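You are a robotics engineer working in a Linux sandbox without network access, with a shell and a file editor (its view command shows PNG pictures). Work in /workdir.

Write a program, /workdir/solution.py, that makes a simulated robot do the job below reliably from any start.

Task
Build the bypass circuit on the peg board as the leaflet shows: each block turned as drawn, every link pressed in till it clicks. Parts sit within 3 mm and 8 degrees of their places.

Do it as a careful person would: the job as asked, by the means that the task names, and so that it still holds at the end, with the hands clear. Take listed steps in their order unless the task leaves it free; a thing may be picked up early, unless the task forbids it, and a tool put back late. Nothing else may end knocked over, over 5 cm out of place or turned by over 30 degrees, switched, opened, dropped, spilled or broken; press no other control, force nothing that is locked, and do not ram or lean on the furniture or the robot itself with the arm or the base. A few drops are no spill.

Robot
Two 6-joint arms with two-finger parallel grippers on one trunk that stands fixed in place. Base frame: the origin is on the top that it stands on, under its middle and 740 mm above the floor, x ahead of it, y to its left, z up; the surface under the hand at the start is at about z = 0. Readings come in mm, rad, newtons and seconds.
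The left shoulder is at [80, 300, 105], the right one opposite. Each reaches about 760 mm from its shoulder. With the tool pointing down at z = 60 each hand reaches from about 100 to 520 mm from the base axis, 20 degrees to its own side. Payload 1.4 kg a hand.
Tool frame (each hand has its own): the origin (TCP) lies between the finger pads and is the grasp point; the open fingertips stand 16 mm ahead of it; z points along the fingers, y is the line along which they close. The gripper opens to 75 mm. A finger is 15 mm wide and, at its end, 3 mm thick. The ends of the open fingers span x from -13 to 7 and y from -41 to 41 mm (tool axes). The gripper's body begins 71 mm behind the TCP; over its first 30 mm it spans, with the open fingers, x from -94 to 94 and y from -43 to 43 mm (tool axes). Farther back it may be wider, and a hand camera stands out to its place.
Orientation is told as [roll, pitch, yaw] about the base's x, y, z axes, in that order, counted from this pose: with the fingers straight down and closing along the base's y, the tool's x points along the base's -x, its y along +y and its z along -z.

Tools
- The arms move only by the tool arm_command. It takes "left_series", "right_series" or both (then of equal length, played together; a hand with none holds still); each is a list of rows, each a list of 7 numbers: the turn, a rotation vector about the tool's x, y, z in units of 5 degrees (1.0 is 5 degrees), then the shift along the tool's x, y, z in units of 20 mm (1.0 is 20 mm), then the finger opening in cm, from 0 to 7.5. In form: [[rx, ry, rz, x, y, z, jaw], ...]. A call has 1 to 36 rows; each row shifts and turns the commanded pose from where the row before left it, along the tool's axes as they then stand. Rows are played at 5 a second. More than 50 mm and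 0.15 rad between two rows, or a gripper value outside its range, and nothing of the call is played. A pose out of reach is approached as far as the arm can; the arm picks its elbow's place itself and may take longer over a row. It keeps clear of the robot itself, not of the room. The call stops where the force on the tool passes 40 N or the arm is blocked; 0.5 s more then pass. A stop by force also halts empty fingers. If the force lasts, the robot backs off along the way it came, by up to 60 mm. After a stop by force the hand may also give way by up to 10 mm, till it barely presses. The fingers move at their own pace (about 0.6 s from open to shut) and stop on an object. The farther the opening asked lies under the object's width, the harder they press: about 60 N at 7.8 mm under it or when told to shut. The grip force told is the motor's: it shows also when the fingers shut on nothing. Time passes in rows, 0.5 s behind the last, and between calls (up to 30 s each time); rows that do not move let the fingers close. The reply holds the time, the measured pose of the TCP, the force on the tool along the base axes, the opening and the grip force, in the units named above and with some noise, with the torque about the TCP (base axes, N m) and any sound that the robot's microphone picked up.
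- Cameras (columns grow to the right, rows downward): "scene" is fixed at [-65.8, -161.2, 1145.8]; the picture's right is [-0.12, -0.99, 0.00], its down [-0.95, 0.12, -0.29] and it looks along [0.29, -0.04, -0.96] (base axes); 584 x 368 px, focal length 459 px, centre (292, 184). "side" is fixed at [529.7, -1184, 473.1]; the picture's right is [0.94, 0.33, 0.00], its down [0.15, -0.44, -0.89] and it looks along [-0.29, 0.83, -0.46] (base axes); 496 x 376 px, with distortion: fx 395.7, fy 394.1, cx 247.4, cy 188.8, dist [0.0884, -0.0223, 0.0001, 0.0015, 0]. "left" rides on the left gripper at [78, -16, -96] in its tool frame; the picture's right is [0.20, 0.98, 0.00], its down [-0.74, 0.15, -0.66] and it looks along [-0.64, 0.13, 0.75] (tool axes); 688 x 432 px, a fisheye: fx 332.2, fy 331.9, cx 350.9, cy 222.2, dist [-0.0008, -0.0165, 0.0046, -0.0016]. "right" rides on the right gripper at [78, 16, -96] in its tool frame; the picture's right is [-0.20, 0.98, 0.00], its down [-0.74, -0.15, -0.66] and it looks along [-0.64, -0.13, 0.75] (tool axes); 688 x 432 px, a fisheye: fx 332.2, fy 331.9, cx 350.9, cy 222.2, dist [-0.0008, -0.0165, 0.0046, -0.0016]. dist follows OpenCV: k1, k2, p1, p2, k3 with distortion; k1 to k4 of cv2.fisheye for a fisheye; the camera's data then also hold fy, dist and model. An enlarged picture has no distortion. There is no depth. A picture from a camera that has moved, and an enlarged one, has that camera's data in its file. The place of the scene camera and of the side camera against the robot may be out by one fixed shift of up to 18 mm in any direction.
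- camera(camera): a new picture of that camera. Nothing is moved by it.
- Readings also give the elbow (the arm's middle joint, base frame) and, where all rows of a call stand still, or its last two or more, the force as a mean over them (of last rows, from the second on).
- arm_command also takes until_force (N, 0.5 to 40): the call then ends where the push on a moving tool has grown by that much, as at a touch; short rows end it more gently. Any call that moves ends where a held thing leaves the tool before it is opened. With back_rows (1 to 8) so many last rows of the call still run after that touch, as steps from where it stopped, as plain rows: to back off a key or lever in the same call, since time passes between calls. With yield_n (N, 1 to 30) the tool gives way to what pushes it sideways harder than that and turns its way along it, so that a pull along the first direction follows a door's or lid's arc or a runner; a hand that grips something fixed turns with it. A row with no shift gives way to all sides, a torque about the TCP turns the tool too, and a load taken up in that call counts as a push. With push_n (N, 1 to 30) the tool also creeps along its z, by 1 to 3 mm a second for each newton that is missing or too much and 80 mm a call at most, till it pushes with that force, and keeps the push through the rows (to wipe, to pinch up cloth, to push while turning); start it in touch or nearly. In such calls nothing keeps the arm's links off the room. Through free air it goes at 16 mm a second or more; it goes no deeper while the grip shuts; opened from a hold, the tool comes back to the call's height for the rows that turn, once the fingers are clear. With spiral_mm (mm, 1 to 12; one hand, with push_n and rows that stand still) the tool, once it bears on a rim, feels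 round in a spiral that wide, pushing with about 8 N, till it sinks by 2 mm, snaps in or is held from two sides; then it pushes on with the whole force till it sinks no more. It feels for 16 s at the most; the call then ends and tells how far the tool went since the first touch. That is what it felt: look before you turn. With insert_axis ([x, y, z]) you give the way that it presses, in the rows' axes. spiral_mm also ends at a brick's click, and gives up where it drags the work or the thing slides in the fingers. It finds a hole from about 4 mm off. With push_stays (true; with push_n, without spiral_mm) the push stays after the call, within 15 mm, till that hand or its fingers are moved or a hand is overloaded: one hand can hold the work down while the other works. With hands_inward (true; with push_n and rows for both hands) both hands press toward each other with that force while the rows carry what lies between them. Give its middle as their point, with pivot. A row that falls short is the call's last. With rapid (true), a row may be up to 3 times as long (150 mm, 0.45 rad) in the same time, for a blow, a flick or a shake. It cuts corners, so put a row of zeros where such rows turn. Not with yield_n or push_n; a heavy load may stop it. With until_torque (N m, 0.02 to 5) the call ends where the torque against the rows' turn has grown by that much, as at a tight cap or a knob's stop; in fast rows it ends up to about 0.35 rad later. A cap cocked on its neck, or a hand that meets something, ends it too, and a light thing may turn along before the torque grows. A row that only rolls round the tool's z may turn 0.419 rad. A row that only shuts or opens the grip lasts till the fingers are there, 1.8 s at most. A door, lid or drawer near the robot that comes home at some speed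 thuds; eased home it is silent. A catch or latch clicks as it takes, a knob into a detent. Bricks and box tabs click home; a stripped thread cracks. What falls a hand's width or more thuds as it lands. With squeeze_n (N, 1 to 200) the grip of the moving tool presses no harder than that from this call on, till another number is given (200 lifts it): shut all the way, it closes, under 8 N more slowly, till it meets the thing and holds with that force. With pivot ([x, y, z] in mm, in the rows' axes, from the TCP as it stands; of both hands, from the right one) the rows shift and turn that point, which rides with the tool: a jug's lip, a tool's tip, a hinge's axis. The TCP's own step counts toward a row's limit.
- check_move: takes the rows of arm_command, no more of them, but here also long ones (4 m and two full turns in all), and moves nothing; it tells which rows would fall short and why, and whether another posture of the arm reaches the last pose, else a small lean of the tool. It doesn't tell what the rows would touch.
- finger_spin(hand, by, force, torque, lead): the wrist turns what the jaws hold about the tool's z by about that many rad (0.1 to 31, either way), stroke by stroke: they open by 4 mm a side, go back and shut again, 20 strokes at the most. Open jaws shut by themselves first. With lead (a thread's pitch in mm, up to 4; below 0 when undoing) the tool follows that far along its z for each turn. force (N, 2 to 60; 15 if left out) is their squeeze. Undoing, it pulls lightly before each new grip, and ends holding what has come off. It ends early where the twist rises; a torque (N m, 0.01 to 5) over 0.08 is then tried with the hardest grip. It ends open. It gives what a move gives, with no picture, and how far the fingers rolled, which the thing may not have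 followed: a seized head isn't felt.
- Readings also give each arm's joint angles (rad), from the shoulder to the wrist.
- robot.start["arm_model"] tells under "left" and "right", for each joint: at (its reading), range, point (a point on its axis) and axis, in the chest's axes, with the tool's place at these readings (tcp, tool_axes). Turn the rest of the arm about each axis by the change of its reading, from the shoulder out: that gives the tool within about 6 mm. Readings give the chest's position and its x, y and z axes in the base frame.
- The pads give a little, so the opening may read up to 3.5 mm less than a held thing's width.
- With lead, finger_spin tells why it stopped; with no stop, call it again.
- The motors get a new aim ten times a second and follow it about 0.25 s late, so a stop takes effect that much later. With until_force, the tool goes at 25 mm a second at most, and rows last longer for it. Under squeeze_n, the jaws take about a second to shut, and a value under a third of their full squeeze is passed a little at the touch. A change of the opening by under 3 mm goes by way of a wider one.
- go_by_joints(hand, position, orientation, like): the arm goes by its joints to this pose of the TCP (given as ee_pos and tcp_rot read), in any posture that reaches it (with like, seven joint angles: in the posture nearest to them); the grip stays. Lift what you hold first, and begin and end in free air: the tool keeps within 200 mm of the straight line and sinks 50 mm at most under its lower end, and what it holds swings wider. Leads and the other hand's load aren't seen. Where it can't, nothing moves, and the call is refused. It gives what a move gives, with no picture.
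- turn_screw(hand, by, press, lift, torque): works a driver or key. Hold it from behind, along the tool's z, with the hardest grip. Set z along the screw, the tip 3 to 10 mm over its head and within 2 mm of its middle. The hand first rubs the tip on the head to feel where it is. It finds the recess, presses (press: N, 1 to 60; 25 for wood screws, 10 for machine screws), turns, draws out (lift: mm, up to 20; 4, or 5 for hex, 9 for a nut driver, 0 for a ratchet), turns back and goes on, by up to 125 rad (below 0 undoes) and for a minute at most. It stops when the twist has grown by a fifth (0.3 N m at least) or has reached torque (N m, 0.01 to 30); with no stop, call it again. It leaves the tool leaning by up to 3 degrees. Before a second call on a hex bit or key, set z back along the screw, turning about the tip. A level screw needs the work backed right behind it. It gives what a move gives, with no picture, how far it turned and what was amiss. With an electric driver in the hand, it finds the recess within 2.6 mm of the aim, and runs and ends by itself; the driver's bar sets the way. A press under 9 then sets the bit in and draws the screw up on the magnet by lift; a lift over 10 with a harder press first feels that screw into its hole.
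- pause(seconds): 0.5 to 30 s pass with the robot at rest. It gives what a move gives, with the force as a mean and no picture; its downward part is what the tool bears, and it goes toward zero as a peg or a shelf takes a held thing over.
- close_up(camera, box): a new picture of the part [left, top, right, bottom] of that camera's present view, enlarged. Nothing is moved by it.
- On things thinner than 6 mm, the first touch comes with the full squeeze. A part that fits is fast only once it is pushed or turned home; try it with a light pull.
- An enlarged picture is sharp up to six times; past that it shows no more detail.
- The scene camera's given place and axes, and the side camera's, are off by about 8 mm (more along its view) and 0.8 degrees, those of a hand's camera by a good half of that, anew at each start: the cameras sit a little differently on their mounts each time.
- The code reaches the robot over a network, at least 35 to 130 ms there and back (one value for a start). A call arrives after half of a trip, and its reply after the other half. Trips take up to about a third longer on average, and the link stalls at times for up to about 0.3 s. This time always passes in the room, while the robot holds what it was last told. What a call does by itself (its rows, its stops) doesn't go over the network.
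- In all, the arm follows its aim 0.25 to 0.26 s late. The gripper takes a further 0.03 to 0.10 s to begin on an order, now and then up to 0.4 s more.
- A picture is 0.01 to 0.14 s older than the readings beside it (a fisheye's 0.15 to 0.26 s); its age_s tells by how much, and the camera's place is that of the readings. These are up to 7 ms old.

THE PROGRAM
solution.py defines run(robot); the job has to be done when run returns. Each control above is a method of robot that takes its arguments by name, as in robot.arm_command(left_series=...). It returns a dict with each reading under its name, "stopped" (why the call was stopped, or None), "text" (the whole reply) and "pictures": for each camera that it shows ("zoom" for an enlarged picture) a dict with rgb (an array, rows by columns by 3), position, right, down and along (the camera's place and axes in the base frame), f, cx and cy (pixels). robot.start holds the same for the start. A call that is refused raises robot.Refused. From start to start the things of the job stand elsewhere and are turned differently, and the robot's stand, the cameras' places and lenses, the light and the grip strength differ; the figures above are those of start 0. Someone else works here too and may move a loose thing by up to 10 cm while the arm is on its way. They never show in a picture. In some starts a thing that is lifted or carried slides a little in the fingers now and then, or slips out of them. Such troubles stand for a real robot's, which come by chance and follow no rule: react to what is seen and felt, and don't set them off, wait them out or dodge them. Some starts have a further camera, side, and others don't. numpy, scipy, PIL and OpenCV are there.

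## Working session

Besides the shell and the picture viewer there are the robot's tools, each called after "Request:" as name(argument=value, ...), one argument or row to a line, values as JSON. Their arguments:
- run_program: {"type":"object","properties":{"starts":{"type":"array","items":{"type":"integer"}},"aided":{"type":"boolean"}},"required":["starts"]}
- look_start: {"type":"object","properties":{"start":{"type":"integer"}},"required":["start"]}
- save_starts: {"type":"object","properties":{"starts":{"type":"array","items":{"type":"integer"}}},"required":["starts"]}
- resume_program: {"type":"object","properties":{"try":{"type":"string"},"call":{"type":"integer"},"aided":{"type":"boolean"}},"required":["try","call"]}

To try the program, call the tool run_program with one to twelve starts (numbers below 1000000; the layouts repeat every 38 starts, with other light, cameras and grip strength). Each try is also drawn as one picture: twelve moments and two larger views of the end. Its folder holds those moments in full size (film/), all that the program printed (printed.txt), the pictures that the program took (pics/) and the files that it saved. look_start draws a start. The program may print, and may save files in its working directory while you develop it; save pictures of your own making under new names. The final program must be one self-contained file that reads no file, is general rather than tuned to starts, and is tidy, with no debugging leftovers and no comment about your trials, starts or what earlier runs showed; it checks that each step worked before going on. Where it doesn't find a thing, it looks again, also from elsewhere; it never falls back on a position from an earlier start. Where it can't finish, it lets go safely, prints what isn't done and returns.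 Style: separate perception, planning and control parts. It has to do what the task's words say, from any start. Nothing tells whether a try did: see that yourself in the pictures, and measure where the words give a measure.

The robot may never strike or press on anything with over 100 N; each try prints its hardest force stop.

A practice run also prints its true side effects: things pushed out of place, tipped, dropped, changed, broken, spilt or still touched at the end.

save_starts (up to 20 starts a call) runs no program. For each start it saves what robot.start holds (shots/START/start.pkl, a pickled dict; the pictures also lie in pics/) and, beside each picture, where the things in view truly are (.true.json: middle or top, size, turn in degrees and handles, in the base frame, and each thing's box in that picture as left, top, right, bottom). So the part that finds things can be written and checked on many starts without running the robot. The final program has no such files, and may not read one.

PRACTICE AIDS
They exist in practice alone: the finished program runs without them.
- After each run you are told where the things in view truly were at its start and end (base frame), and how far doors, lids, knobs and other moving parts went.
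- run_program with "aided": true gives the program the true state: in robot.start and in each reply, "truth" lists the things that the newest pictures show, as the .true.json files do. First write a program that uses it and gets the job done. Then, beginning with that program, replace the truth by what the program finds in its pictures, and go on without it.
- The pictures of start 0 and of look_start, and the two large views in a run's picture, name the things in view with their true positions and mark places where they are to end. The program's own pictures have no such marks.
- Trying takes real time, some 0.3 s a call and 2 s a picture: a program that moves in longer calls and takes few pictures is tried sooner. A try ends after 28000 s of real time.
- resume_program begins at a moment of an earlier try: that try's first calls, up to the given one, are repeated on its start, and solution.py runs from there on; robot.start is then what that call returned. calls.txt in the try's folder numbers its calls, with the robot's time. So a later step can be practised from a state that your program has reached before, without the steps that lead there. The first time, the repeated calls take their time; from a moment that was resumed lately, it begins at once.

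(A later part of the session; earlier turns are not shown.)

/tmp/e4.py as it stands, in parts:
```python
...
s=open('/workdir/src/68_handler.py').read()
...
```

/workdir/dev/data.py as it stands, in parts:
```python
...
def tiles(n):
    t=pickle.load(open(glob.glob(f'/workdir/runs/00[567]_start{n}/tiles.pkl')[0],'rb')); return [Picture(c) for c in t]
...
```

Request:
run_program(
  starts=[380,381,382,384,385,386,387,389,390,391,393,394],
)

```text
start 380: the program ran to its end; ended at 1279 s after 841 calls; force stops 0; side effects: none; picture: runs/041_start380/film.png
truly, at the start (base frame, mm): inlet block middle [158.0, -191.0, 9.0], turned 112.0 degrees; outlet block middle [419.0, -124.0, 9.0], turned 172.0 degrees; tee block middle [184.0, -113.0, 9.0], turned -72.0 degrees; tee block middle [167.0, -288.0, 9.0], turned -168.0 degrees; coil block middle [421.0, 80.0, 9.0], turned 106.0 degrees; sensor block middle [333.0, 46.0, 9.0], turned -89.0 degrees; elbow block middle [19.0, -159.0, 9.0], turned -114.0 degrees; elbow block middle [339.0, -138.0, 9.0], turned 48.0 degrees; elbow block middle [253.0, -152.0, 9.0], turned -90.0 degrees; elbow block middle [497.0, 17.0, 9.0], turned -180.0 degrees; short link middle [307.0, -786.0, 9.0], turned 144.0 degrees; short link middle [490.0, -545.0, 9.0], turned -136.0 degrees; short link middle [226.0, -477.0, 9.0], turned 64.0 degrees; short link middle [57.0, -625.0, 9.0], turned -7.0 degrees; short link middle [568.0, -589.0, 9.0], turned 80.0 degrees; short link middle [427.0, -765.0, 9.0], turned -130.0 degrees
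truly, at the end (base frame, mm): inlet block middle [360.0, -260.0, 21.0], turned -89.0 degrees; outlet block middle [360.0, -380.0, 21.0], turned -90.0 degrees; tee block middle [360.0, -320.0, 21.0], turned -90.0 degrees; tee block middle [360.0, -440.0, 21.0], turned -90.0 degrees; coil block middle [432.0, -380.0, 21.0], turned 90.0 degrees; sensor block middle [288.0, -380.0, 21.0], turned -90.0 degrees; elbow block middle [288.0, -440.0, 21.0], turned 0.0 degrees; elbow block middle [432.0, -440.0, 21.0], turned 90.0 degrees; elbow block middle [288.0, -320.0, 21.0], turned -90.0 degrees; elbow block middle [432.0, -320.0, 21.0], turned -180.0 degrees; short link middle [432.0, -410.0, 32.0], turned 90.0 degrees; short link middle [288.0, -350.0, 32.0], turned -90.0 degrees; short link middle [288.0, -410.0, 32.0], turned -90.0 degrees; short link middle [360.0, -410.0, 32.0], turned -89.0 degrees; short link middle [432.0, -350.0, 32.0], turned -90.0 degrees; short link middle [360.0, -290.0, 32.0], turned -90.0 degrees
The circuit is built.

start 381: the program ran to its end; ended at 1593 s after 917 calls; force stops 0; side effects: none; picture: runs/041_start381/film.png
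truly, at the start (base frame, mm): inlet block middle [193.0, 249.0, 9.0], turned -162.0 degrees; outlet block middle [75.0, 468.0, 9.0], turned -83.0 degrees; tee block middle [437.0, 435.0, 9.0], turned -163.0 degrees; tee block middle [265.0, 650.0, 9.0], turned 141.0 degrees; coil block middle [323.0, 530.0, 9.0], turned 43.0 degrees; sensor block middle [177.0, 323.0, 9.0], turned -22.0 degrees; elbow block middle [361.0, 436.0, 9.0], turned 104.0 degrees; elbow block middle [145.0, 587.0, 9.0], turned 179.0 degrees; elbow block middle [195.0, 466.0, 9.0], turned 16.0 degrees; elbow block middle [383.0, 634.0, 9.0], turned 69.0 degrees; short link middle [293.0, 100.0, 9.0], turned 35.0 degrees; short link middle [176.0, -98.0, 9.0], turned -173.0 degrees; short link middle [348.0, -206.0, 9.0], turned 57.0 degrees; short link middle [413.0, -155.0, 9.0], turned -92.0 degrees; short link middle [187.0, 16.0, 9.0], turned -31.0 degrees; short link middle [585.0, 11.0, 9.0], turned -105.0 degrees
truly, at the end (base frame, mm): inlet block middle [360.0, 340.0, 21.0], turned -89.0 degrees; outlet block middle [360.0, 220.0, 21.0], turned -90.0 degrees; tee block middle [360.0, 280.0, 21.0], turned -91.0 degrees; tee block middle [360.0, 160.0, 21.0], turned -90.0 degrees; coil block middle [432.0, 220.0, 21.0], turned -90.0 degrees; sensor block middle [288.0, 220.0, 21.0], turned -90.0 degrees; elbow block middle [432.0, 160.0, 21.0], turned 90.0 degrees; elbow block middle [288.0, 160.0, 21.0], turned 0.0 degrees; elbow block middle [288.0, 280.0, 21.0], turned -90.0 degrees; elbow block middle [432.0, 280.0, 21.0], turned 180.0 degrees; short link middle [288.0, 250.0, 32.0], turned 90.0 degrees; short link middle [288.0, 190.0, 32.0], turned 90.0 degrees; short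 link middle [360.0, 310.0, 32.0], turned -90.0 degrees; short link middle [432.0, 250.0, 32.0], turned -90.0 degrees; short link middle [360.0, 190.0, 32.0], turned -90.0 degrees; short link middle [432.0, 190.0, 32.0], turned 90.0 degrees
Trouble: the long link isn't where it was.
The circuit is built.

start 382: the program ran to its end; ended at 1331 s after 857 calls; force stops 0; side effects: none; picture: runs/041_start382/film.png
truly, at the start (base frame, mm): inlet block middle [189.0, -7.0, 9.0], turned -160.0 degrees; outlet block middle [255.0, 128.0, 9.0], turned -66.0 degrees; tee block middle [490.0, 59.0, 9.0], turned -136.0 degrees; tee block middle [465.0, -98.0, 9.0], turned 97.0 degrees; coil block middle [215.0, 205.0, 9.0], turned 111.0 degrees; sensor block middle [472.0, -19.0, 9.0], turned -48.0 degrees; elbow block middle [84.0, -41.0, 9.0], turned 79.0 degrees; elbow block middle [124.0, -205.0, 9.0], turned -59.0 degrees; elbow block middle [309.0, -41.0, 9.0], turned 103.0 degrees; elbow block middle [366.0, 133.0, 9.0], turned 86.0 degrees; short link middle [210.0, -254.0, 9.0], turned -84.0 degrees; short link middle [299.0, -684.0, 9.0], turned -72.0 degrees; short link middle [381.0, -683.0, 9.0], turned 160.0 degrees; short link middle [311.0, -392.0, 11.0], turned 94.0 degrees; short link middle [484.0, -339.0, 9.0], turned 126.0 degrees; short link middle [143.0, -357.0, 9.0], turned 30.0 degrees
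truly, at the end (base frame, mm): inlet block middle [360.0, -160.0, 21.0], turned -90.0 degrees; outlet block middle [360.0, -280.0, 21.0], turned -90.0 degrees; tee block middle [360.0, -220.0, 21.0], turned -90.0 degrees; tee block middle [360.0, -340.0, 21.0], turned -90.0 degrees; coil block middle [432.0, -280.0, 21.0], turned 90.0 degrees; sensor block middle [288.0, -280.0, 21.0], turned -90.0 degrees; elbow block middle [432.0, -220.0, 21.0], turned -180.0 degrees; elbow block middle [288.0, -220.0, 21.0], turned -89.0 degrees; elbow block middle [432.0, -340.0, 21.0], turned 90.0 degrees; elbow block middle [288.0, -340.0, 21.0], turned 0.0 degrees; short link middle [360.0, -190.0, 32.0], turned -90.0 degrees; short link middle [360.0, -310.0, 32.0], turned -90.0 degrees; short link middle [432.0, -250.0, 32.0], turned -90.0 degrees; short link middle [288.0, -310.0, 32.0], turned -89.0 degrees; short link middle [288.0, -250.0, 32.0], turned 90.0 degrees; short link middle [432.0, -310.0, 32.0], turned 90.0 degrees
Trouble: the long link isn't where it was.
The circuit is built.

start 384: the program ran to its end; ended at 1253 s after 832 calls; force stops 0; side effects: none; picture: runs/041_start384/film.png
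truly, at the start (base frame, mm): inlet block middle [216.0, -312.0, 9.0], turned 7.0 degrees; outlet block middle [381.0, -123.0, 9.0], turned -78.0 degrees; tee block middle [202.0, -197.0, 9.0], turned 107.0 degrees; tee block middle [285.0, -174.0, 9.0], turned -160.0 degrees; coil block middle [48.0, -164.0, 9.0], turned 139.0 degrees; sensor block middle [335.0, 21.0, 9.0], turned 39.0 degrees; elbow block middle [68.0, -86.0, 9.0], turned 25.0 degrees; elbow block middle [132.0, 64.0, 9.0], turned 81.0 degrees; elbow block middle [315.0, -61.0, 9.0], turned 61.0 degrees; elbow block middle [516.0, -77.0, 9.0], turned 100.0 degrees; short link middle [346.0, -801.0, 9.0], turned 86.0 degrees; short link middle [112.0, -464.0, 9.0], turned 81.0 degrees; short link middle [559.0, -683.0, 9.0], turned -2.0 degrees; short link middle [141.0, -398.0, 9.0], turned -122.0 degrees; short link middle [189.0, -523.0, 9.0], turned 66.0 degrees; short link middle [109.0, -573.0, 9.0], turned 76.0 degrees
truly, at the end (base frame, mm): inlet block middle [360.0, -260.0, 21.0], turned -90.0 degrees; outlet block middle [360.0, -380.0, 21.0], turned -89.0 degrees; tee block middle [360.0, -440.0, 21.0], turned -90.0 degrees; tee block middle [360.0, -320.0, 21.0], turned -90.0 degrees; coil block middle [432.0, -380.0, 21.0], turned -90.0 degrees; sensor block middle [288.0, -380.0, 21.0], turned -90.0 degrees; elbow block middle [432.0, -320.0, 21.0], turned -180.0 degrees; elbow block middle [288.0, -320.0, 21.0], turned -90.0 degrees; elbow block middle [288.0, -440.0, 21.0], turned 0.0 degrees; elbow block middle [432.0, -440.0, 21.0], turned 91.0 degrees; short link middle [432.0, -410.0, 32.0], turned 89.0 degrees; short link middle [360.0, -410.0, 32.0], turned 90.0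 degrees; short link middle [360.0, -290.0, 32.0], turned 90.0 degrees; short link middle [432.0, -350.0, 32.0], turned 90.0 degrees; short link middle [288.0, -410.0, 32.0], turned 90.0 degrees; short link middle [288.0, -350.0, 32.0], turned 90.0 degrees
Trouble: the outlet block isn't where it was.
Trouble: the right hand didn't get the coil block.
Trouble: the right hand didn't get the coil block.
The circuit is built.

start 385: the program ran to its end; ended at 1934 s after 1202 calls; force stops 0; side effects: none; picture: runs/041_start385/film.png
truly, at the start (base frame, mm): inlet block middle [493.0, 350.0, 9.0], turned -25.0 degrees; outlet block middle [155.0, 385.0, 9.0], turned 132.0 degrees; tee block middle [232.0, 213.0, 9.0], turned -23.0 degrees; tee block middle [218.0, 129.0, 9.0], turned 147.0 degrees; coil block middle [468.0, 282.0, 9.0], turned -177.0 degrees; sensor block middle [475.0, 123.0, 9.0], turned 57.0 degrees; elbow block middle [364.0, 229.0, 9.0], turned -14.0 degrees; elbow block middle [129.0, 141.0, 9.0], turned 83.0 degrees; elbow block middle [554.0, 252.0, 9.0], turned -74.0 degrees; elbow block middle [335.0, 391.0, 9.0], turned -60.0 degrees; short link middle [238.0, 31.0, 6.0], turned -123.0 degrees; short link middle [155.0, 10.0, 9.0], turned 104.0 degrees; short link middle [479.0, -181.0, 9.0], turned 120.0 degrees; short link middle [178.0, -356.0, 9.0], turned -42.0 degrees; short link middle [166.0, -217.0, 9.0], turned 29.0 degrees; short link middle [163.0, -441.0, 9.0], turned -37.0 degrees
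truly, at the end (base frame, mm): inlet block middle [360.0, 40.0, 21.0], turned -90.0 degrees; outlet block middle [360.0, -80.0, 21.0], turned -90.0 degrees; tee block middle [360.0, -20.0, 21.0], turned -90.0 degrees; tee block middle [360.0, -140.0, 21.0], turned -91.0 degrees; coil block middle [432.0, -80.0, 21.0], turned 90.0 degrees; sensor block middle [288.0, -80.0, 21.0], turned -90.0 degrees; elbow block middle [288.0, -140.0, 21.0], turned 1.0 degrees; elbow block middle [432.0, -140.0, 21.0], turned 90.0 degrees; elbow block middle [432.0, -20.0, 21.0], turned -180.0 degrees; elbow block middle [288.0, -20.0, 21.0], turned -90.0 degrees; short link middle [432.0, -50.0, 32.0], turned -90.0 degrees; short link middle [288.0, -50.0, 32.0], turned 90.0 degrees; short link middle [360.0, -110.0, 32.0], turned 90.0 degrees; short link middle [288.0, -110.0, 32.0], turned 90.0 degrees; short link middle [360.0, 10.0, 32.0], turned -90.0 degrees; short link middle [432.0, -110.0, 32.0], turned 90.0 degrees
Trouble: the tee block slipped in the left hand.
Trouble: the long link isn't where it was.
Trouble: the short link at (0, -60) on the board didn't go in.
Trouble: the short link isn't where it was.
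Trouble: the short link isn't where it was.
Trouble: the short link isn't where it was.
The circuit is built.

start 386: the program ran to its end; ended at 1377 s after 855 calls; force stops 0; side effects: none; picture: runs/041_start386/film.png
truly, at the start (base frame, mm): inlet block middle [378.0, 224.0, 9.0], turned -133.0 degrees; outlet block middle [581.0, 4.0, 9.0], turned -159.0 degrees; tee block middle [196.0, -14.0, 9.0], turned 13.0 degrees; tee block middle [365.0, -33.0, 9.0], turned 50.0 degrees; coil block middle [102.0, -181.0, 9.0], turned -151.0 degrees; sensor block middle [440.0, -82.0, 9.0], turned 79.0 degrees; elbow block middle [87.0, 8.0, 9.0], turned 37.0 degrees; elbow block middle [470.0, 45.0, 9.0], turned 8.0 degrees; elbow block middle [275.0, -80.0, 9.0], turned 5.0 degrees; elbow block middle [124.0, 100.0, 9.0], turned -131.0 degrees; short link middle [274.0, -398.0, 9.0], turned -56.0 degrees; short link middle [196.0, -278.0, 9.0], turned 4.0 degrees; short link middle [334.0, -677.0, 9.0], turned -127.0 degrees; short link middle [181.0, -638.0, 9.0], turned 28.0 degrees; short link middle [285.0, -621.0, 11.0], turned -116.0 degrees; short link middle [497.0, -441.0, 9.0], turned 0.0 degrees
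truly, at the end (base frame, mm): inlet block middle [360.0, -160.0, 21.0], turned -90.0 degrees; outlet block middle [360.0, -280.0, 21.0], turned -91.0 degrees; tee block middle [360.0, -340.0, 21.0], turned -90.0 degrees; tee block middle [360.0, -220.0, 21.0], turned -89.0 degrees; coil block middle [432.0, -280.0, 21.0], turned -90.0 degrees; sensor block middle [288.0, -280.0, 21.0], turned -90.0 degrees; elbow block middle [432.0, -220.0, 21.0], turned -180.0 degrees; elbow block middle [288.0, -220.0, 21.0], turned -91.0 degrees; elbow block middle [288.0, -340.0, 21.0], turned 0.0 degrees; elbow block middle [432.0, -340.0, 21.0], turned 90.0 degrees; short link middle [360.0, -310.0, 32.0], turned -90.0 degrees; short link middle [360.0, -190.0, 32.0], turned 89.0 degrees; short link middle [288.0, -310.0, 32.0], turned 90.0 degrees; short link middle [432.0, -310.0, 32.0], turned 91.0 degrees; short link middle [288.0, -250.0, 32.0], turned 90.0 degrees; short link middle [432.0, -250.0, 32.0], turned 90.0 degrees
The circuit is built.

start 387: the program ran to its end; ended at 1224 s after 747 calls; force stops 0; side effects: none; picture: runs/041_start387/film.png
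truly, at the start (base frame, mm): inlet block middle [151.0, 14.0, 9.0], turned -92.0 degrees; outlet block middle [332.0, 175.0, 9.0], turned -170.0 degrees; tee block middle [201.0, 474.0, 9.0], turned 42.0 degrees; tee block middle [535.0, 293.0, 9.0], turned -56.0 degrees; coil block middle [284.0, 251.0, 9.0], turned 98.0 degrees; sensor block middle [315.0, 379.0, 9.0], turned -53.0 degrees; elbow block middle [187.0, 220.0, 9.0], turned 7.0 degrees; elbow block middle [392.0, 299.0, 9.0], turned -83.0 degrees; elbow block middle [419.0, 162.0, 9.0], turned 13.0 degrees; elbow block middle [347.0, 477.0, 9.0], turned -147.0 degrees; short link middle [253.0, -158.0, 9.0], turned -143.0 degrees; short link middle [116.0, -96.0, 9.0], turned -31.0 degrees; short link middle [45.0, -141.0, 9.0], turned -77.0 degrees; short link middle [85.0, -46.0, 9.0], turned -176.0 degrees; short link middle [228.0, -397.0, 9.0], turned 20.0 degrees; short link middle [330.0, -434.0, 9.0], turned -111.0 degrees
truly, at the end (base frame, mm): inlet block middle [310.0, 90.0, 21.0], turned -90.0 degrees; outlet block middle [310.0, -30.0, 21.0], turned -90.0 degrees; tee block middle [310.0, -90.0, 21.0], turned -90.0 degrees; tee block middle [310.0, 30.0, 21.0], turned -90.0 degrees; coil block middle [382.0, -30.0, 21.0], turned 90.0 degrees; sensor block middle [238.0, -30.0, 21.0], turned -90.0 degrees; elbow block middle [238.0, 30.0, 21.0], turned -90.0 degrees; elbow block middle [382.0, 30.0, 21.0], turned 180.0 degrees; elbow block middle [238.0, -90.0, 21.0], turned 0.0 degrees; elbow block middle [382.0, -90.0, 21.0], turned 90.0 degrees; short link middle [382.0, 0.0, 32.0], turned -90.0 degrees; short link middle [310.0, -60.0, 32.0], turned 90.0 degrees; short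 link middle [382.0, -60.0, 32.0], turned -91.0 degrees; short link middle [310.0, 60.0, 32.0], turned 90.0 degrees; short link middle [238.0, -60.0, 32.0], turned 90.0 degrees; short link middle [238.0, 0.0, 32.0], turned 90.0 degrees
The circuit is built.

start 389: the program ran to its end; ended at 1314 s after 837 calls; force stops 0; side effects: none; picture: runs/041_start389/film.png
truly, at the start (base frame, mm): inlet block middle [444.0, -54.0, 9.0], turned 144.0 degrees; outlet block middle [372.0, -65.0, 9.0], turned 90.0 degrees; tee block middle [133.0, 59.0, 9.0], turned 136.0 degrees; tee block middle [463.0, 60.0, 9.0], turned -157.0 degrees; coil block middle [252.0, -6.0, 9.0], turned 152.0 degrees; sensor block middle [147.0, -171.0, 9.0], turned -151.0 degrees; elbow block middle [174.0, 179.0, 9.0], turned -17.0 degrees; elbow block middle [109.0, -58.0, 9.0], turned 129.0 degrees; elbow block middle [289.0, 172.0, 9.0], turned -143.0 degrees; elbow block middle [392.0, 131.0, 9.0], turned -122.0 degrees; short link middle [585.0, -514.0, 9.0], turned 77.0 degrees; short link middle [311.0, -400.0, 9.0], turned -127.0 degrees; short link middle [370.0, -708.0, 9.0], turned 63.0 degrees; short link middle [215.0, -581.0, 9.0], turned 130.0 degrees; short link middle [162.0, -514.0, 9.0], turned 41.0 degrees; short link middle [220.0, -356.0, 9.0], turned 143.0 degrees
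truly, at the end (base frame, mm): inlet block middle [360.0, -160.0, 21.0], turned -90.0 degrees; outlet block middle [360.0, -280.0, 21.0], turned -90.0 degrees; tee block middle [360.0, -220.0, 21.0], turned -90.0 degrees; tee block middle [360.0, -340.0, 21.0], turned -90.0 degrees; coil block middle [432.0, -280.0, 21.0], turned 90.0 degrees; sensor block middle [288.0, -280.0, 21.0], turned -90.0 degrees; elbow block middle [288.0, -220.0, 21.0], turned -90.0 degrees; elbow block middle [288.0, -340.0, 21.0], turned 0.0 degrees; elbow block middle [432.0, -340.0, 21.0], turned 90.0 degrees; elbow block middle [432.0, -220.0, 21.0], turned 180.0 degrees; short link middle [432.0, -310.0, 32.0], turned -89.0 degrees; short link middle [288.0, -250.0, 32.0], turned -90.0 degrees; short link middle [360.0, -310.0, 32.0], turned 90.0 degrees; short link middle [432.0, -250.0, 32.0], turned -90.0 degrees; short link middle [288.0, -310.0, 32.0], turned 90.0 degrees; short link middle [360.0, -190.0, 32.0], turned -90.0 degrees
Trouble: the tee block slipped in the right hand.
Trouble: the elbow block isn't where it was.
Trouble: the elbow block slipped in the right hand.
The circuit is built.

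start 390: the program ran to its end; ended at 1476 s after 901 calls; force stops 0; side effects: none; picture: runs/041_start390/film.png
truly, at the start (base frame, mm): inlet block middle [361.0, 265.0, 9.0], turned 19.0 degrees; outlet block middle [387.0, 439.0, 9.0], turned 105.0 degrees; tee block middle [209.0, 185.0, 9.0], turned -31.0 degrees; tee block middle [560.0, 313.0, 9.0], turned 93.0 degrees; coil block middle [303.0, 520.0, 9.0], turned 85.0 degrees; sensor block middle [462.0, 375.0, 9.0], turned 130.0 degrees; elbow block middle [250.0, 324.0, 9.0], turned -132.0 degrees; elbow block middle [277.0, 224.0, 9.0], turned 12.0 degrees; elbow block middle [455.0, 239.0, 9.0], turned -68.0 degrees; elbow block middle [139.0, 432.0, 9.0], turned -40.0 degrees; short link middle [92.0, -64.0, 9.0], turned 24.0 degrees; short link middle [144.0, -168.0, 9.0], turned -110.0 degrees; short link middle [608.0, -270.0, 9.0], turned 104.0 degrees; short link middle [192.0, -302.0, 9.0], turned -101.0 degrees; short link middle [182.0, -105.0, 9.0], turned 11.0 degrees; short link middle [280.0, -364.0, 9.0], turned 101.0 degrees
truly, at the end (base frame, mm): inlet block middle [360.0, 140.0, 21.0], turned -90.0 degrees; outlet block middle [360.0, 20.0, 21.0], turned -91.0 degrees; tee block middle [360.0, 80.0, 21.0], turned -90.0 degrees; tee block middle [360.0, -40.0, 21.0], turned -89.0 degrees; coil block middle [432.0, 20.0, 21.0], turned 90.0 degrees; sensor block middle [288.0, 20.0, 21.0], turned 90.0 degrees; elbow block middle [432.0, 80.0, 21.0], turned -180.0 degrees; elbow block middle [288.0, -40.0, 21.0], turned 0.0 degrees; elbow block middle [288.0, 80.0, 21.0], turned -90.0 degrees; elbow block middle [432.0, -40.0, 21.0], turned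 90.0 degrees; short link middle [360.0, 110.0, 32.0], turned 90.0 degrees; short link middle [288.0, -10.0, 32.0], turned -90.0 degrees; short link middle [432.0, 50.0, 32.0], turned -90.0 degrees; short link middle [432.0, -10.0, 32.0], turned -90.0 degrees; short link middle [288.0, 50.0, 32.0], turned -90.0 degrees; short link middle [360.0, -10.0, 32.0], turned -91.0 degrees
The circuit is built.

start 391: the program ran to its end; ended at 2535 s after 1352 calls; force stops 0; side effects: none; picture: runs/041_start391/film.png
truly, at the start (base frame, mm): inlet block middle [294.0, 52.0, 9.0], turned 12.0 degrees; outlet block middle [93.0, -46.0, 9.0], turned -145.0 degrees; tee block middle [434.0, 158.0, 9.0], turned -159.0 degrees; tee block middle [207.0, 37.0, 9.0], turned 118.0 degrees; coil block middle [458.0, -76.0, 9.0], turned 163.0 degrees; sensor block middle [492.0, 11.0, 9.0], turned -68.0 degrees; elbow block middle [210.0, -229.0, 9.0], turned -62.0 degrees; elbow block middle [244.0, -60.0, 9.0], turned -68.0 degrees; elbow block middle [332.0, -34.0, 9.0], turned -124.0 degrees; elbow block middle [97.0, 37.0, 9.0], turned -85.0 degrees; short link middle [616.0, -570.0, 9.0], turned -172.0 degrees; short link middle [244.0, -406.0, 9.0], turned -16.0 degrees; short link middle [177.0, -516.0, 9.0], turned -135.0 degrees; short link middle [393.0, -410.0, 9.0], turned 26.0 degrees; short link middle [484.0, -407.0, 9.0], turned -119.0 degrees; short link middle [308.0, -397.0, 6.0], turned -21.0 degrees
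truly, at the end (base frame, mm): inlet block middle [360.0, -160.0, 21.0], turned -90.0 degrees; outlet block middle [360.0, -280.0, 21.0], turned -90.0 degrees; tee block middle [360.0, -220.0, 21.0], turned -90.0 degrees; tee block middle [360.0, -340.0, 21.0], turned -90.0 degrees; coil block middle [432.0, -280.0, 21.0], turned -89.0 degrees; sensor block middle [288.0, -280.0, 21.0], turned -90.0 degrees; elbow block middle [432.0, -220.0, 21.0], turned 180.0 degrees; elbow block middle [288.0, -220.0, 21.0], turned -90.0 degrees; elbow block middle [432.0, -340.0, 21.0], turned 90.0 degrees; elbow block middle [288.0, -340.0, 21.0], turned 0.0 degrees; short link middle [432.0, -250.0, 32.0], turned -90.0 degrees; short link middle [360.0, -190.0, 32.0], turned 91.0 degrees; short link middle [432.0, -310.0, 32.0], turned -90.0 degrees; short link middle [288.0, -310.0, 32.0], turned -90.0 degrees; short link middle [288.0, -250.0, 32.0], turned 90.0 degrees; short link middle [360.0, -310.0, 32.0], turned -90.0 degrees
Trouble: the elbow block slipped in the right hand.
Trouble: the short link isn't where it was.
Trouble: the short link slipped in the right hand.
Trouble: the short link isn't where it was.
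The circuit is built.

start 393: the program ran to its end; ended at 1364 s after 843 calls; force stops 0; side effects: none; picture: runs/041_start393/film.png
truly, at the start (base frame, mm): inlet block middle [419.0, -72.0, 9.0], turned -148.0 degrees; outlet block middle [624.0, 83.0, 9.0], turned 141.0 degrees; tee block middle [222.0, -374.0, 9.0], turned -146.0 degrees; tee block middle [93.0, -50.0, 9.0], turned -89.0 degrees; coil block middle [282.0, -78.0, 9.0], turned -145.0 degrees; sensor block middle [436.0, 5.0, 9.0], turned -1.0 degrees; elbow block middle [199.0, -34.0, 9.0], turned 40.0 degrees; elbow block middle [205.0, -148.0, 9.0], turned 178.0 degrees; elbow block middle [372.0, 233.0, 9.0], turned -90.0 degrees; elbow block middle [514.0, 58.0, 9.0], turned 1.0 degrees; short link middle [215.0, -288.0, 9.0], turned 82.0 degrees; short link middle [149.0, -328.0, 9.0], turned -112.0 degrees; short link middle [308.0, -670.0, 9.0], turned 134.0 degrees; short link middle [202.0, -515.0, 9.0], turned 76.0 degrees; short link middle [448.0, -651.0, 9.0], turned 17.0 degrees; short link middle [110.0, -516.0, 9.0], turned 147.0 degrees
truly, at the end (base frame, mm): inlet block middle [360.0, -160.0, 21.0], turned -90.0 degrees; outlet block middle [360.0, -280.0, 21.0], turned -90.0 degrees; tee block middle [360.0, -340.0, 21.0], turned -90.0 degrees; tee block middle [360.0, -220.0, 21.0], turned -90.0 degrees; coil block middle [432.0, -280.0, 21.0], turned -90.0 degrees; sensor block middle [288.0, -280.0, 21.0], turned -90.0 degrees; elbow block middle [288.0, -220.0, 21.0], turned -90.0 degrees; elbow block middle [432.0, -220.0, 21.0], turned -179.0 degrees; elbow block middle [288.0, -340.0, 21.0], turned 0.0 degrees; elbow block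 middle [432.0, -340.0, 21.0], turned 90.0 degrees; short link middle [288.0, -310.0, 32.0], turned 91.0 degrees; short link middle [432.0, -250.0, 32.0], turned 90.0 degrees; short link middle [288.0, -250.0, 32.0], turned -91.0 degrees; short link middle [432.0, -310.0, 32.0], turned -91.0 degrees; short link middle [360.0, -310.0, 32.0], turned -90.0 degrees; short link middle [360.0, -190.0, 32.0], turned -90.0 degrees
The elbow block at (-72, -90) on the board doesn't sit right.
The circuit is built.

start 394: the program ran to its end; ended at 1412 s after 896 calls; force stops 0; side effects: none; picture: runs/041_start394/film.png
truly, at the start (base frame, mm): inlet block middle [302.0, 11.0, 9.0], turned -56.0 degrees; outlet block middle [415.0, 139.0, 9.0], turned -82.0 degrees; tee block middle [197.0, -359.0, 9.0], turned -83.0 degrees; tee block middle [558.0, 47.0, 9.0], turned -122.0 degrees; coil block middle [226.0, 15.0, 9.0], turned -100.0 degrees; sensor block middle [491.0, -27.0, 9.0], turned 16.0 degrees; elbow block middle [280.0, 172.0, 9.0], turned 134.0 degrees; elbow block middle [407.0, 44.0, 9.0], turned -103.0 degrees; elbow block middle [291.0, -58.0, 9.0], turned 70.0 degrees; elbow block middle [221.0, -103.0, 9.0], turned -9.0 degrees; short link middle [432.0, -628.0, 9.0], turned -166.0 degrees; short link middle [292.0, -710.0, 9.0], turned -153.0 degrees; short link middle [198.0, -206.0, 9.0], turned 96.0 degrees; short link middle [527.0, -511.0, 9.0], turned -57.0 degrees; short link middle [324.0, -647.0, 9.0], turned -115.0 degrees; short link middle [488.0, -417.0, 9.0], turned 102.0 degrees
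truly, at the end (base frame, mm): inlet block middle [360.0, -160.0, 21.0], turned -90.0 degrees; outlet block middle [360.0, -280.0, 21.0], turned -89.0 degrees; tee block middle [360.0, -340.0, 21.0], turned -90.0 degrees; tee block middle [360.0, -220.0, 21.0], turned -90.0 degrees; coil block middle [432.0, -280.0, 21.0], turned -90.0 degrees; sensor block middle [288.0, -280.0, 21.0], turned 90.0 degrees; elbow block middle [432.0, -340.0, 21.0], turned 90.0 degrees; elbow block middle [432.0, -220.0, 21.0], turned 180.0 degrees; elbow block middle [288.0, -340.0, 21.0], turned 0.0 degrees; elbow block middle [288.0, -220.0, 21.0], turned -90.0 degrees; short link middle [288.0, -310.0, 32.0], turned 90.0 degrees; short link middle [360.0, -190.0, 32.0], turned 90.0 degrees; short link middle [360.0, -310.0, 32.0], turned -90.0 degrees; short link middle [432.0, -310.0, 32.0], turned -90.0 degrees; short link middle [432.0, -250.0, 32.0], turned -89.0 degrees; short link middle [288.0, -250.0, 32.0], turned 90.0 degrees
The circuit is built.
```

```bash
cd /workdir; cd dev; cat > ends3.py <<'E'
"""The board from above in each try's last hand picture of the final check (or last film frame)."""
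import sys,glob
import numpy as np, cv2
run=sys.argv[1]; tiles=[]
for d in sorted(glob.glob(f'/workdir/runs/{run}_start*'),key=lambda s:int(s.split('start')[1])):
    im=cv2.imread(sorted(glob.glob(d+'/film/*'))[-1]); hsv=cv2.cvtColor(im,cv2.COLOR_BGR2HSV)
    red=((hsv[...,1]>130)&(hsv[...,2]>50)&((hsv[...,0]<14)|(hsv[...,0]>172))).astype(np.float32)
    score=cv2.blur(red,(90,90)); y,x=np.nonzero(score>score.max()*.97); cx,cy=int(x.mean()),int(y.mean()); s=68
    im=cv2.copyMakeBorder(im,s,s,s,s,cv2.BORDER_CONSTANT)
    t=cv2.resize(im[cy:cy+2*s,cx:cx+2*s],(280,280),interpolation=cv2.INTER_CUBIC)
    cv2.putText(t,d.split('start')[1],(5,22),0,0.7,(0,255,255),2); tiles.append(t)
while len(tiles)%4: tiles.append(np.zeros_like(tiles[0]))
cv2.imwrite('/tmp/ends.png',np.vstack([np.hstack(tiles[i:i+4]) for i in range(0,len(tiles),4)]))
E
python3 ends3.py 041; cd ..; F="plan|RECOVER|SETDOWN|SEAT|LOSE|pushed|INSPECT|SURVEY|FURTHER|HANDOVER|LETGO|sits|CHECK|!"; echo == 385; grep -E "$F" runs/041_start385/out.txt | grep -B12 -A16 "didn't go in" | cut -c1-150; echo == 393;  grep -E "$F" runs/041_start393/out.txt | grep -B6 -A12 "sits False elbow" | head -28 | cut -c1-150
```

```text
== 385
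 592  965   pushed True [-0.5  0.2 -1. ] 4.4/0.4/0N 0.5/0.5/1N -1.0/0.5/7N 
 597  971  plan 1s 7 ('R', 'lon(471,-293,12 up 112 s126)', 'axis', 1, 'g0.0 c1.6 care0')
 600  977  plan 0s 1 ('R', 'lon(473,-295,13 up 112 s206)', 'axis', 1, 'g0.0 c0.8 care0')
 611  995  SEAT long link at (36, -90) on the board real 1250
 621 1006   pushed True [-0.2 -0.2  0.8] 3.5/0.5/1N 0.8/0.2/2N 
 626 1012  plan 1s 6 ('R', 'sho(149,-214,12 up 29 s122)', 'axis', 1, 'g0.5 c1.4 care0')
 629 1018  plan 0s 1 ('R', 'sho(151,-215,13 up 29 s181)', 'axis', 1, 'g0.5 c0.8 care0')
 640 1035  SEAT short link at (0, -60) on the board real 1295
 649 1044   pushed False h5.7 [ 1.9 -0.3  5.7] 5.7/2.1/0N 
 667 1065   pushed False h8.1 [-0.3 -2.3  7.3] 7.3/2.6/4N 
 680 1080   pushed False h7.1 [-0.5 -1.3  3. ] 5.6/1.6/10N 4.4/1.6/10N 4.1/1.0/14N 3.0/1.5/20N 
 693 1095   pushed False h7.1 [ 0.6 -2.7  5. ] 5.7/0.8/6N 5.0/3.2/10N 
 694 1097  RECOVER the short link at (0, -60) on the board didn't go in [(75.0, array([-109.9,  485.9,  155.5])), (10.8, array([ 344.2, -105.3,   76.6
 700 1106  SETDOWN [183.2 -28.2   0. ] up
 709 1118  CHECKALL
 712 1122   sits None long link at (36, -90) on the board
 715 1128  INSPECT [ 343.5 -107.6   23. ]
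 721 1140  plan 1s 7 ('R', 'sho(182,-108,12 up 120 s131)', 'axis', 1, 'g0.5 c1.7 care0')
 724 1152  plan 0s 1 ('R', 'sho(183,-109,13 up 119 s137)', 'axis', 1, 'g0.5 c1.0 care0')
 735 1169  SEAT short link at (0, -60) on the board real 1451
 747 1183   pushed True [ 0.3 -0.2  0.2] 5.8/0.5/-0N 3.0/0.7/2N 0.2/0.3/3N 
 752 1188  plan 1s 6 ('R', 'lon(581,-371,12 up 27 s194)', 'axis', 1, 'g2.0 c3.1 care0')
 756 1198  plan 0s 1 ('R', 'lon(578,-369,13 up 27 s203)', 'axis', 1, 'g0.5 c1.6 care0')
 760 1203  plan 0s 1 ('R', 'lon(582,-371,13 up 27 s212)', 'axis', 1, 'g2.0 c2.7 care0')
 763 1206  plan 0s 1 ('R', 'lon(578,-371,13 up 27 s217)', 'axis', 1, 'g2.0 c2.4 care0')
 775 1226  SEAT long link at (-36, -90) on the board real 1507
 788 1240   pushed True [ 0.9  0.6 -0.6] 4.4/1.2/1N 1.8/1.1/1N -0.6/1.1/5N 
 793 1246  plan 0s 5 ('R', 'sho(161,-284,12 up 149 s131)', 'axis', 1, 'g0.5 c2.6 care0')
 796 1252  plan 0s 1 ('R', 'sho(160,-285,12 up 149 s128)', 'axis', 1, 'g0.5 c1.9 care0')
== 393
 201  384  SEAT outlet block at (0, -30) on the board real 614
 211  395   pushed True [-0.5 -0.1  0. ] 3.0/0.3/-0N 0.0/0.6/0N 
 216  400  plan 1s 6 ('R', 'elb(205,-34,9 up 41 s165)', 'axis', 1, 'g0.0 c0.9 care0')
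 219  407  plan 0s 1 ('R', 'elb(204,-33,8 up 40 s177)', 'axis', 1, 'g0.0 c0.2 care0')
 230  426  SEAT elbow block at (-72, -90) on the board real 691
 241  437   pushed True [-0.3 -0.2 -0.2] 4.5/0.4/0N 1.2/0.2/-0N -0.2/0.3/12N 
 246  442   sits False elbow block at (-72, -90) on the board
 249  445   sits False elbow block at (-72, -90) on the board
 252  450   sits False elbow block at (-72, -90) on the board
 256  459   sits False elbow block at (-72, -90) on the board
 256  459  LOSE elb(291,-342,21 up -0 s200)
 256  459  INSPECT [ 291.3 -342.1   21. ]
 259  461  plan 0s 1 ('R', 'elb(292,-345,24 up -0 s120)', 'axis', 0, 'g0.0 c1.1 care0')
 262  468  plan 0s 1 ('R', 'elb(292,-346,25 up -0 s149)', 'axis', 0, 'g0.0 c1.0 care0')
 273  490  SEAT elbow block at (-72, 30) on the board real 781
 283  501   pushed True [-0.3  0.1  0.7] 4.7/0.6/1N 0.7/0.2/-0N 
 288  506  plan 0s 5 ('R', 'elb(211,-149,8 up 178 s172)', 'axis', 1, 'g0.0 c0.7 care0')
 291  510  plan 0s 1 ('R', 'elb(210,-149,8 up 178 s187)', 'axis', 1, 'g0.0 c0.3 care0')
 302  528  SEAT elbow block at (72, 30) on the board real 833
 312  539   pushed True [ 0.1 -0.3  0.6] 3.4/0.3/1N 0.6/0.3/1N 
 317  544  plan 0s 4 ('R', 'coi(288,-78,8 up 35 s130)', 'axis', 1, 'g0.0 c1.0 care0')
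 320  550  plan 0s 1 ('R', 'coi(288,-78,7 up 35 s287)', 'axis', 1, 'g0.0 c0.5 care0')
--
 433  739   pushed True [-0.2 -0.4  0.3] 3.1/0.3/-1N 1.0/0.6/1N 0.3/0.6/12N 
 438  744  plan 0s 1 ('R', 'elb(522,56,8 up 0 s76)', 'axis', 1, 'g3.6 c5.2 care0')
 442  754  plan 0s 1 ('R', 'elb(521,53,8 up 1 s192)', 'axis', 1, 'g3.6 c4.4 care0')
 454  775  SEAT elbow block at (72, -90) on the board real 1092
 465  786   pushed True [ 0.3 -0.   0.9] 2.8/0.4/0N 0.9/0.3/1N 
```

```bash
cd /workdir; grep -E "RECOVER|SETDOWN|SEAT|LOSE|SURVEY|HANDOVER|LETGO|FURTHER" runs/041_start391/out.txt | sed -n '/SEAT short/,$p' | awk '{print $1,$2,$3,$4,$5,$6,$7}' | cut -c1-60 | awk '$3=="FURTHER"{n++;next} {if(n)print "  further x" n; n=0; print}'
```

```text
468 721 SEAT short link at (0,
500 778 SEAT short link at (-72,
539 836 SEAT short link at (-72,
566 866 LOSE sho(193,-509,12 up 46 s118)
566 866 RECOVER the short link isn't
588 903 SEAT long link at (36,
618 942 HANDOVER [280. 0. 200.] 
620 951 RECOVER the short link slipped
623 954 LOSE sho(279,11,203 lie -179 s197)
645 999 SETDOWN [ 512.7 -399.8 0.
668 1034 SEAT long link at (-36,
696 1071 HANDOVER [260. 0. 140.] 
723 1133 SETDOWN [305.6 -43.9 0. ]
751 1194 SEAT short link at (0,
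783 1238 SETDOWN [ 512.9 -399.9 0.
806 1271 SEAT short link at (72,
  further x2
842 1326 SURVEY    
  further x14
983 1646 SURVEY    
  further x26
1194 2164 LOSE sho(474,-273,42 up 92 s99)
1194 2164 RECOVER the short link isn't
  further x13
1272 2379 HANDOVER [260. 0. 140.] 
1299 2441 SETDOWN [286. -64.4 0. ]
1326 2498 SEAT short link at (72,
```

View /tmp/ends.png

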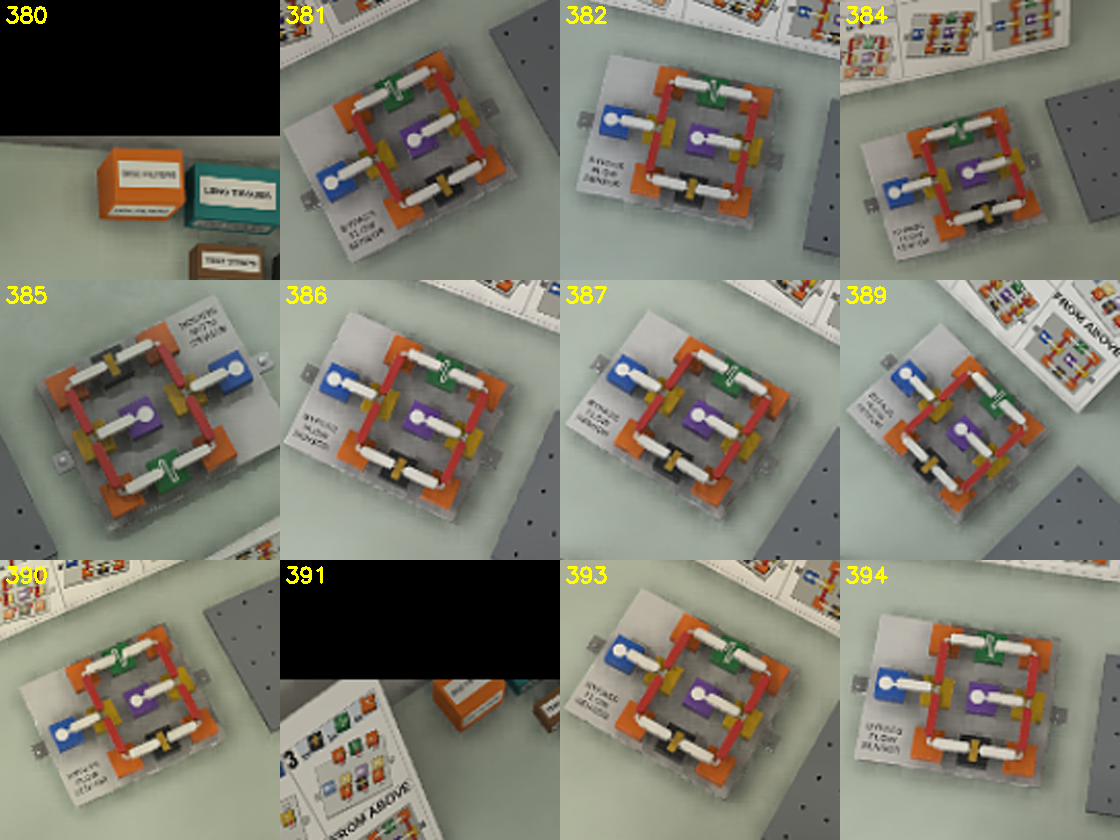

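```bash
cd /workdir; sed -n '/^ 618/,/^ 630/p' runs/041_start391/out.txt | cut -c1-220 | head -20; echo; awk '$1>=1245 && $1<=1273' runs/041_start391/out.txt | cut -c1-200; grep -E "parts p" runs/041_start391/out.txt | awk '$1>=820' | grep "(" | cut -c1-200
```

```text
 618  942   load p617 44.9 new [ 0.  0.  0. -0.  0.  0.]
 618  942  HANDOVER [280.   0. 200.]
 620  951    ! stopped in row 9 (right hand): the held thing left the tool thud None [[-0.1, -0.4, 0.0]]
 620  951  RECOVER the short link slipped in the right hand [(74.9, array([-113.2,  489.6,  156.9])), (0.0, array([278.6,  -2.1, 202.6]))]
 623  954  LOSE sho(279,11,203 lie -179 s197)
 623  954   forget sho(279,11,203 lie -179 s197)
 623  954  INSPECT [279.1  10.7 203. ]
 626  961   parts p626 3s
 630  970   parts p630 0s

1251 2335   parts p1251 0s
1251 2335  FURTHER 247
1255 2344   parts p1255 3s
1255 2344  FURTHER 246
1259 2355   parts p1259 0s sho(45,-48,6 down 63 s147)
1259 2355  plan 4s 1 ('R', 'sho(45,-48,6 down 63 s147)', 'axis', 0, 'g6.8 c19.9 care2')
1262 2364   parts p1262 0s sho(45,-47,6 down 65 s223)
1262 2364  plan 4s 1 ('R', 'sho(45,-47,6 down 65 s223)', 'axis', 0, 'g6.8 c20.5 care2')
1267 2375   grip off [-0.1 -0.4  0.2 -1.   1.2  1.4]
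1272 2379   load p1271 44.6 new [ 0.  0.  0. -0.  0.  0.]
1272 2379  HANDOVER [260.   0. 140.]
1191 2156   parts p1191 5s sho(474,-273,42 up 92 s99)
1259 2355   parts p1259 0s sho(45,-48,6 down 63 s147)
1262 2364   parts p1262 0s sho(45,-47,6 down 65 s223)
1315 2480   parts p1315 2s sho(286,-64,12 up 31 s152)
```

```bash
cd /workdir; sed -n '/^class Layout/,/def see_fixed_things/p;/def see_rack/,$p' src/35_layout.py; sed -n '1,60p' src/35_layout.py | grep -v "^$" | head -70
```

```text
class Layout:
    """What is known of the table: the fixed things, the loose parts, the filled slots and what has been seen."""

    def __init__(self, calibration):
        self.calibration = calibration
        self.rack = self.leaflet = None
        self.clutter, self.loose, self.filled = [], [], []
        self.lost = []            # parts that may turn up again, and then keep their history
        self.hints = []           # what the scene camera could not quite make out as parts, the likeliest first
        self.cell_doubts = np.full(len(TABLE_CELLS), np.inf)   # of the best view of each cell of the table

    @property
    def board(self):
        return self.calibration.board()

    @property
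    def cells(self):
        return apply(self.board, TABLE_CELLS)

    def from_board(self, point):
        """A point's x and y in the board's frame."""
        return apply(inverse(self.board), point)[:2]

    def missing(self):
        """How many parts of each kind are not yet on the board."""
        return collections.Counter(slot.kind for slot in SLOTS if slot not in self.filled)

    def uncovered(self):
        """The filled slots that no link lies on."""
        return [slot for slot in self.filled if not any(other.lies_on(slot) for other in self.filled)]

    def board_members(self):
        pegs = [(PEG, shift(slot.x, slot.y, BOARD_SIZE[2]))
                for slot in SLOTS if not slot.kind.is_link and slot not in self.filled]
        return [(PLATE, np.eye(4)), *pegs, *((slot.kind.shape, slot.pose) for slot in self.filled)]

    def plates(self):
        tabs = [Body(TAB, self.board @ shift(0, side * (BOARD_SIZE[1] / 2 + 11), 0)) for side in (-1, 1)]
        rack = [] if self.rack is None else [Body(RACK.covers[0], self.rack)]
        return [Body(PLATE.covers[0], self.board), *tabs, *rack, *ARM_PLATES]

    def fittings(self):
        """The free pegs and the parts in place."""
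        return [Body(shape.covers[0], self.board @ frame) for shape, frame in self.board_members()[1:]]

    def furniture(self):
        leaflet = [] if self.leaflet is None else [Body(LEAFLET_STAND, self.leaflet, 6.0)]
        return [*MAST, Body(WALL, self.board), *self.clutter, *leaflet]

    def fixed_bodies(self):
        return self.plates() + self.fittings() + self.furniture()

    def near(self, point, radius):
        """Which cells of the table lie round a point."""
        return lengths((self.cells - point)[:, :2]) < radius

    def open_table(self):
        """The cells round the board that have been seen, where a part may be set down if nothing lies there."""
        is_handy = (lengths(TABLE_CELLS) < 360) & (np.abs(TABLE_CELLS[:, 0] + 40) < 210)
        return self.cells[np.isfinite(self.cell_doubts) & is_handy, :2]

    def unseen(self, doubt):
        """The cells where a part could lie within reach, and that have not been seen so closely."""
        within_reach = np.any([self.near(arm_base(side), 720) for side in SIDES.values()], 0)
        cells = self.cells[(self.cell_doubts > doubt) & within_reach]
        feet = [Body(ARM_PLATES[0].solid, plate.pose) for plate in ARM_PLATES]
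        return cells[~hidden(cells + (0, 0, 2), np.array([0.0, 0.0, 1e5]), self.furniture() + feet)]

    def see_fixed_things(self, view, robot):
    def see_rack(self, view, robot):
        """Bring the rack's place up to date from a hand's view."""
        if self.rack is not None:
            fit = fit_pose([(RACK, np.eye(4))], view, self.rack, spread(0.2, 1.0, 4, 1), robot, (6, 3, 1.5, 1))
            if fit.count > 60 and fit.support > 0.55:
                self.rack = levelled(fit.pose)

    def share_shown(self, part, view, robot):
        return shows(view, apply(part.pose, part.kind.bounds.points), robot + self.furniture() + self.fittings()).mean()

    def is_on_board(self, part):
        return np.all(np.abs(self.from_board(part.centre)) < BOARD_SIZE[:2] / 2)

    def see_parts(self, view, robot, middle, reach, doubt):
        """Bring the loose parts up to date within a reach of a point, along the board's axes; gives those seen."""
        screens = robot + self.furniture() + self.fittings()
        low, high = self.from_board(middle) - reach, self.from_board(middle) + reach
        tops = [top := TopView(view, lifted(self.board, 16.0), low, high, screens)]
        if places := [(slot.x, slot.y) for slot in self.filled]:
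            over_blocks = np.maximum(low, np.min(places, 0) - 55), np.minimum(high, np.max(places, 0) + 55)
            if np.all(over_blocks[1] - over_blocks[0] > 60):
                tops.append(TopView(view, lifted(self.board, 36.0), *over_blocks, screens))
        points, tangents, _ = visible_outline(self.board_members(), robot, self.board, view[1])
        finder = Finder(view, self.plates() + self.fittings(), screens + self.plates(),
                        (apply(self.board, points), tangents @ self.board[:3, :3].T))
        in_view = [part for part in self.loose if self.share_shown(part, view, robot) > 0.4
                   and np.all(np.abs(self.from_board(part.centre) - self.from_board(middle)) < reach)]
        found, hints = finder.find(tops, self.missing(), in_view)
        if doubt == SCENE_DOUBT:
            self.hints = hints
        seen = []
        for fresh in found:
            known = [part for part in self.loose + self.lost if part.kind is fresh.kind and part not in seen
                     and np.linalg.norm(part.centre - fresh.centre) < 30]
            part = min(known, key=lambda part: np.linalg.norm(part.centre - fresh.centre), default=fresh)
            part.pose, part.doubt, part.score = fresh.pose, doubt, fresh.score
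            seen.append(part)
        unseen = [part for part in self.loose if part not in seen]
        self.loose, self.lost = seen + unseen, [part for part in self.lost if part not in seen]
        for part in unseen:
            if top.share_shown(part.centre) > 0.97 or any(part.overlaps(other) for other in seen):
                self.forget(part)
        self.cell_doubts = np.minimum(self.cell_doubts, np.where(top.shows_clearly(self.cells), doubt, np.inf))
        return seen

    def forget(self, part):
        """Give up a part's place; the table round it has to be seen anew."""
        if part in self.loose:
            self.loose.remove(part)
            self.lost.append(part)
        self.cell_doubts[self.near(part.centre, 130 if part.score > 110 else 30)] = np.inf


# ======================================================================
# Perception: what stands where
# ======================================================================
TABLE_CELLS = np.insert(np.mgrid[-380:341:20, -660:661:20].reshape(2, -1).T, 2, 0, 1)     # in the board's frame
SCENE_DOUBT, TOUCHED_DOUBT, HAND_DOUBT = 3.0, 2.0, 0.5
GRASP_DOUBT = np.array([0.8 * DEG, 4 * DEG, 0.8 * DEG, 4, 0.5, 4])      # of a twist in the tool's frame
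NARROWING = (3.0, 1.5, 0.8, 0.6, 0.4, 0.3, 0.3)
def levelled(frame):
    return flat_pose(frame[0, 3], frame[1, 3], yaw_of(frame))
def locate(members, view, guess, ranges, deviation):
    """Fit a large thing that stands on the table within the ranges of x, y and yaw round a guess."""
    coarse = twist_grid(0, 0, (ranges[2] * DEG, 3 * DEG), (ranges[0], 5), (ranges[1], 5), 0)
    fine = twist_grid(0, 0, (3 * DEG, 0.75 * DEG), (14, 2), (14, 2), 0)
    return max((find_pose(members, view, rough, deviation, fine, best=1, reaches=(5, 3, 2, 1.5))
                for rough in search_poses(members, view, guess, coarse, 8, best=4, most=120)),
               key=lambda fit: fit.score)
def find_clutter(view, board, blockers):
    """Prisms over whatever is bigger than a part, unlike the table, and at its far side."""
    top = TopView(view, board, (220, -TABLE_CORNER[1]), TABLE_CORNER - (20, 0), blockers, coarsest=4.0)
    table = TopView(view, board, (50, -TABLE_CORNER[1]), (250, TABLE_CORNER[1]), blockers).usual
    tints = top.tints(table)
    strange = ((np.abs(tints[..., :2]).max(-1) > 0.2) | (tints[..., 2] < -0.7)) & top.shown
    strange = cv2.morphologyEx(strange.astype(np.uint8), cv2.MORPH_OPEN, np.ones((2, 2)))
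    bodies = []
    for contour in cv2.findContours(strange, cv2.RETR_EXTERNAL, cv2.CHAIN_APPROX_SIMPLE)[0]:
        if cv2.contourArea(hull := cv2.convexHull(contour)) * top.CELL ** 2 > 2700:
            columns, rows = cv2.approxPolyDP(hull, 1.5, True)[:, 0].T
            foot = top.points[rows, columns]
            bodies.append(Body(Solid(np.vstack([foot, foot + (0, 0, 55)]), spacing=20.0), np.eye(4), 5.0))
    return bodies
def fit_fingers(view, tool, opening):
    """The tool's pose as its own camera sees it."""
    mount = inverse(tool) @ view[1]
    fit = fit_pose([(finger_silhouette(opening), inverse(mount))], view, view[1], spread(0.35, 0.35, 3.5, 3.5),
                   reaches=(8, 5, 3, 1.5, 0.8, 0.6))
    into_camera = adjoint(inverse(mount))
    return replace(fit, pose=fit.pose @ inverse(mount), information=into_camera.T @ fit.information @ into_camera)
def fit_load(wide, close, tool, opening, kind, held, is_measured):
    """The pose in the tool's frame of a held part, from a wide and a close view, or None.
    Edges behind the part can mimic its own, so it counts as slid or swung only where that fits clearly better.
    """
    def best_fit(deviation, reaches, starts):
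        return max((fit_pose([(shape, held)], close, tool, deviation, fingers, reaches, start)
                    for shape in kind.close_shapes for start in starts), key=lambda fit: fit.score)
    fingers = gripper_blockers(tool, opening, 0.7)
    if is_measured:
        fit = best_fit(spread(0.1, 0.1, 0.1, 0.1), NARROWING[-1:], [tool])
```

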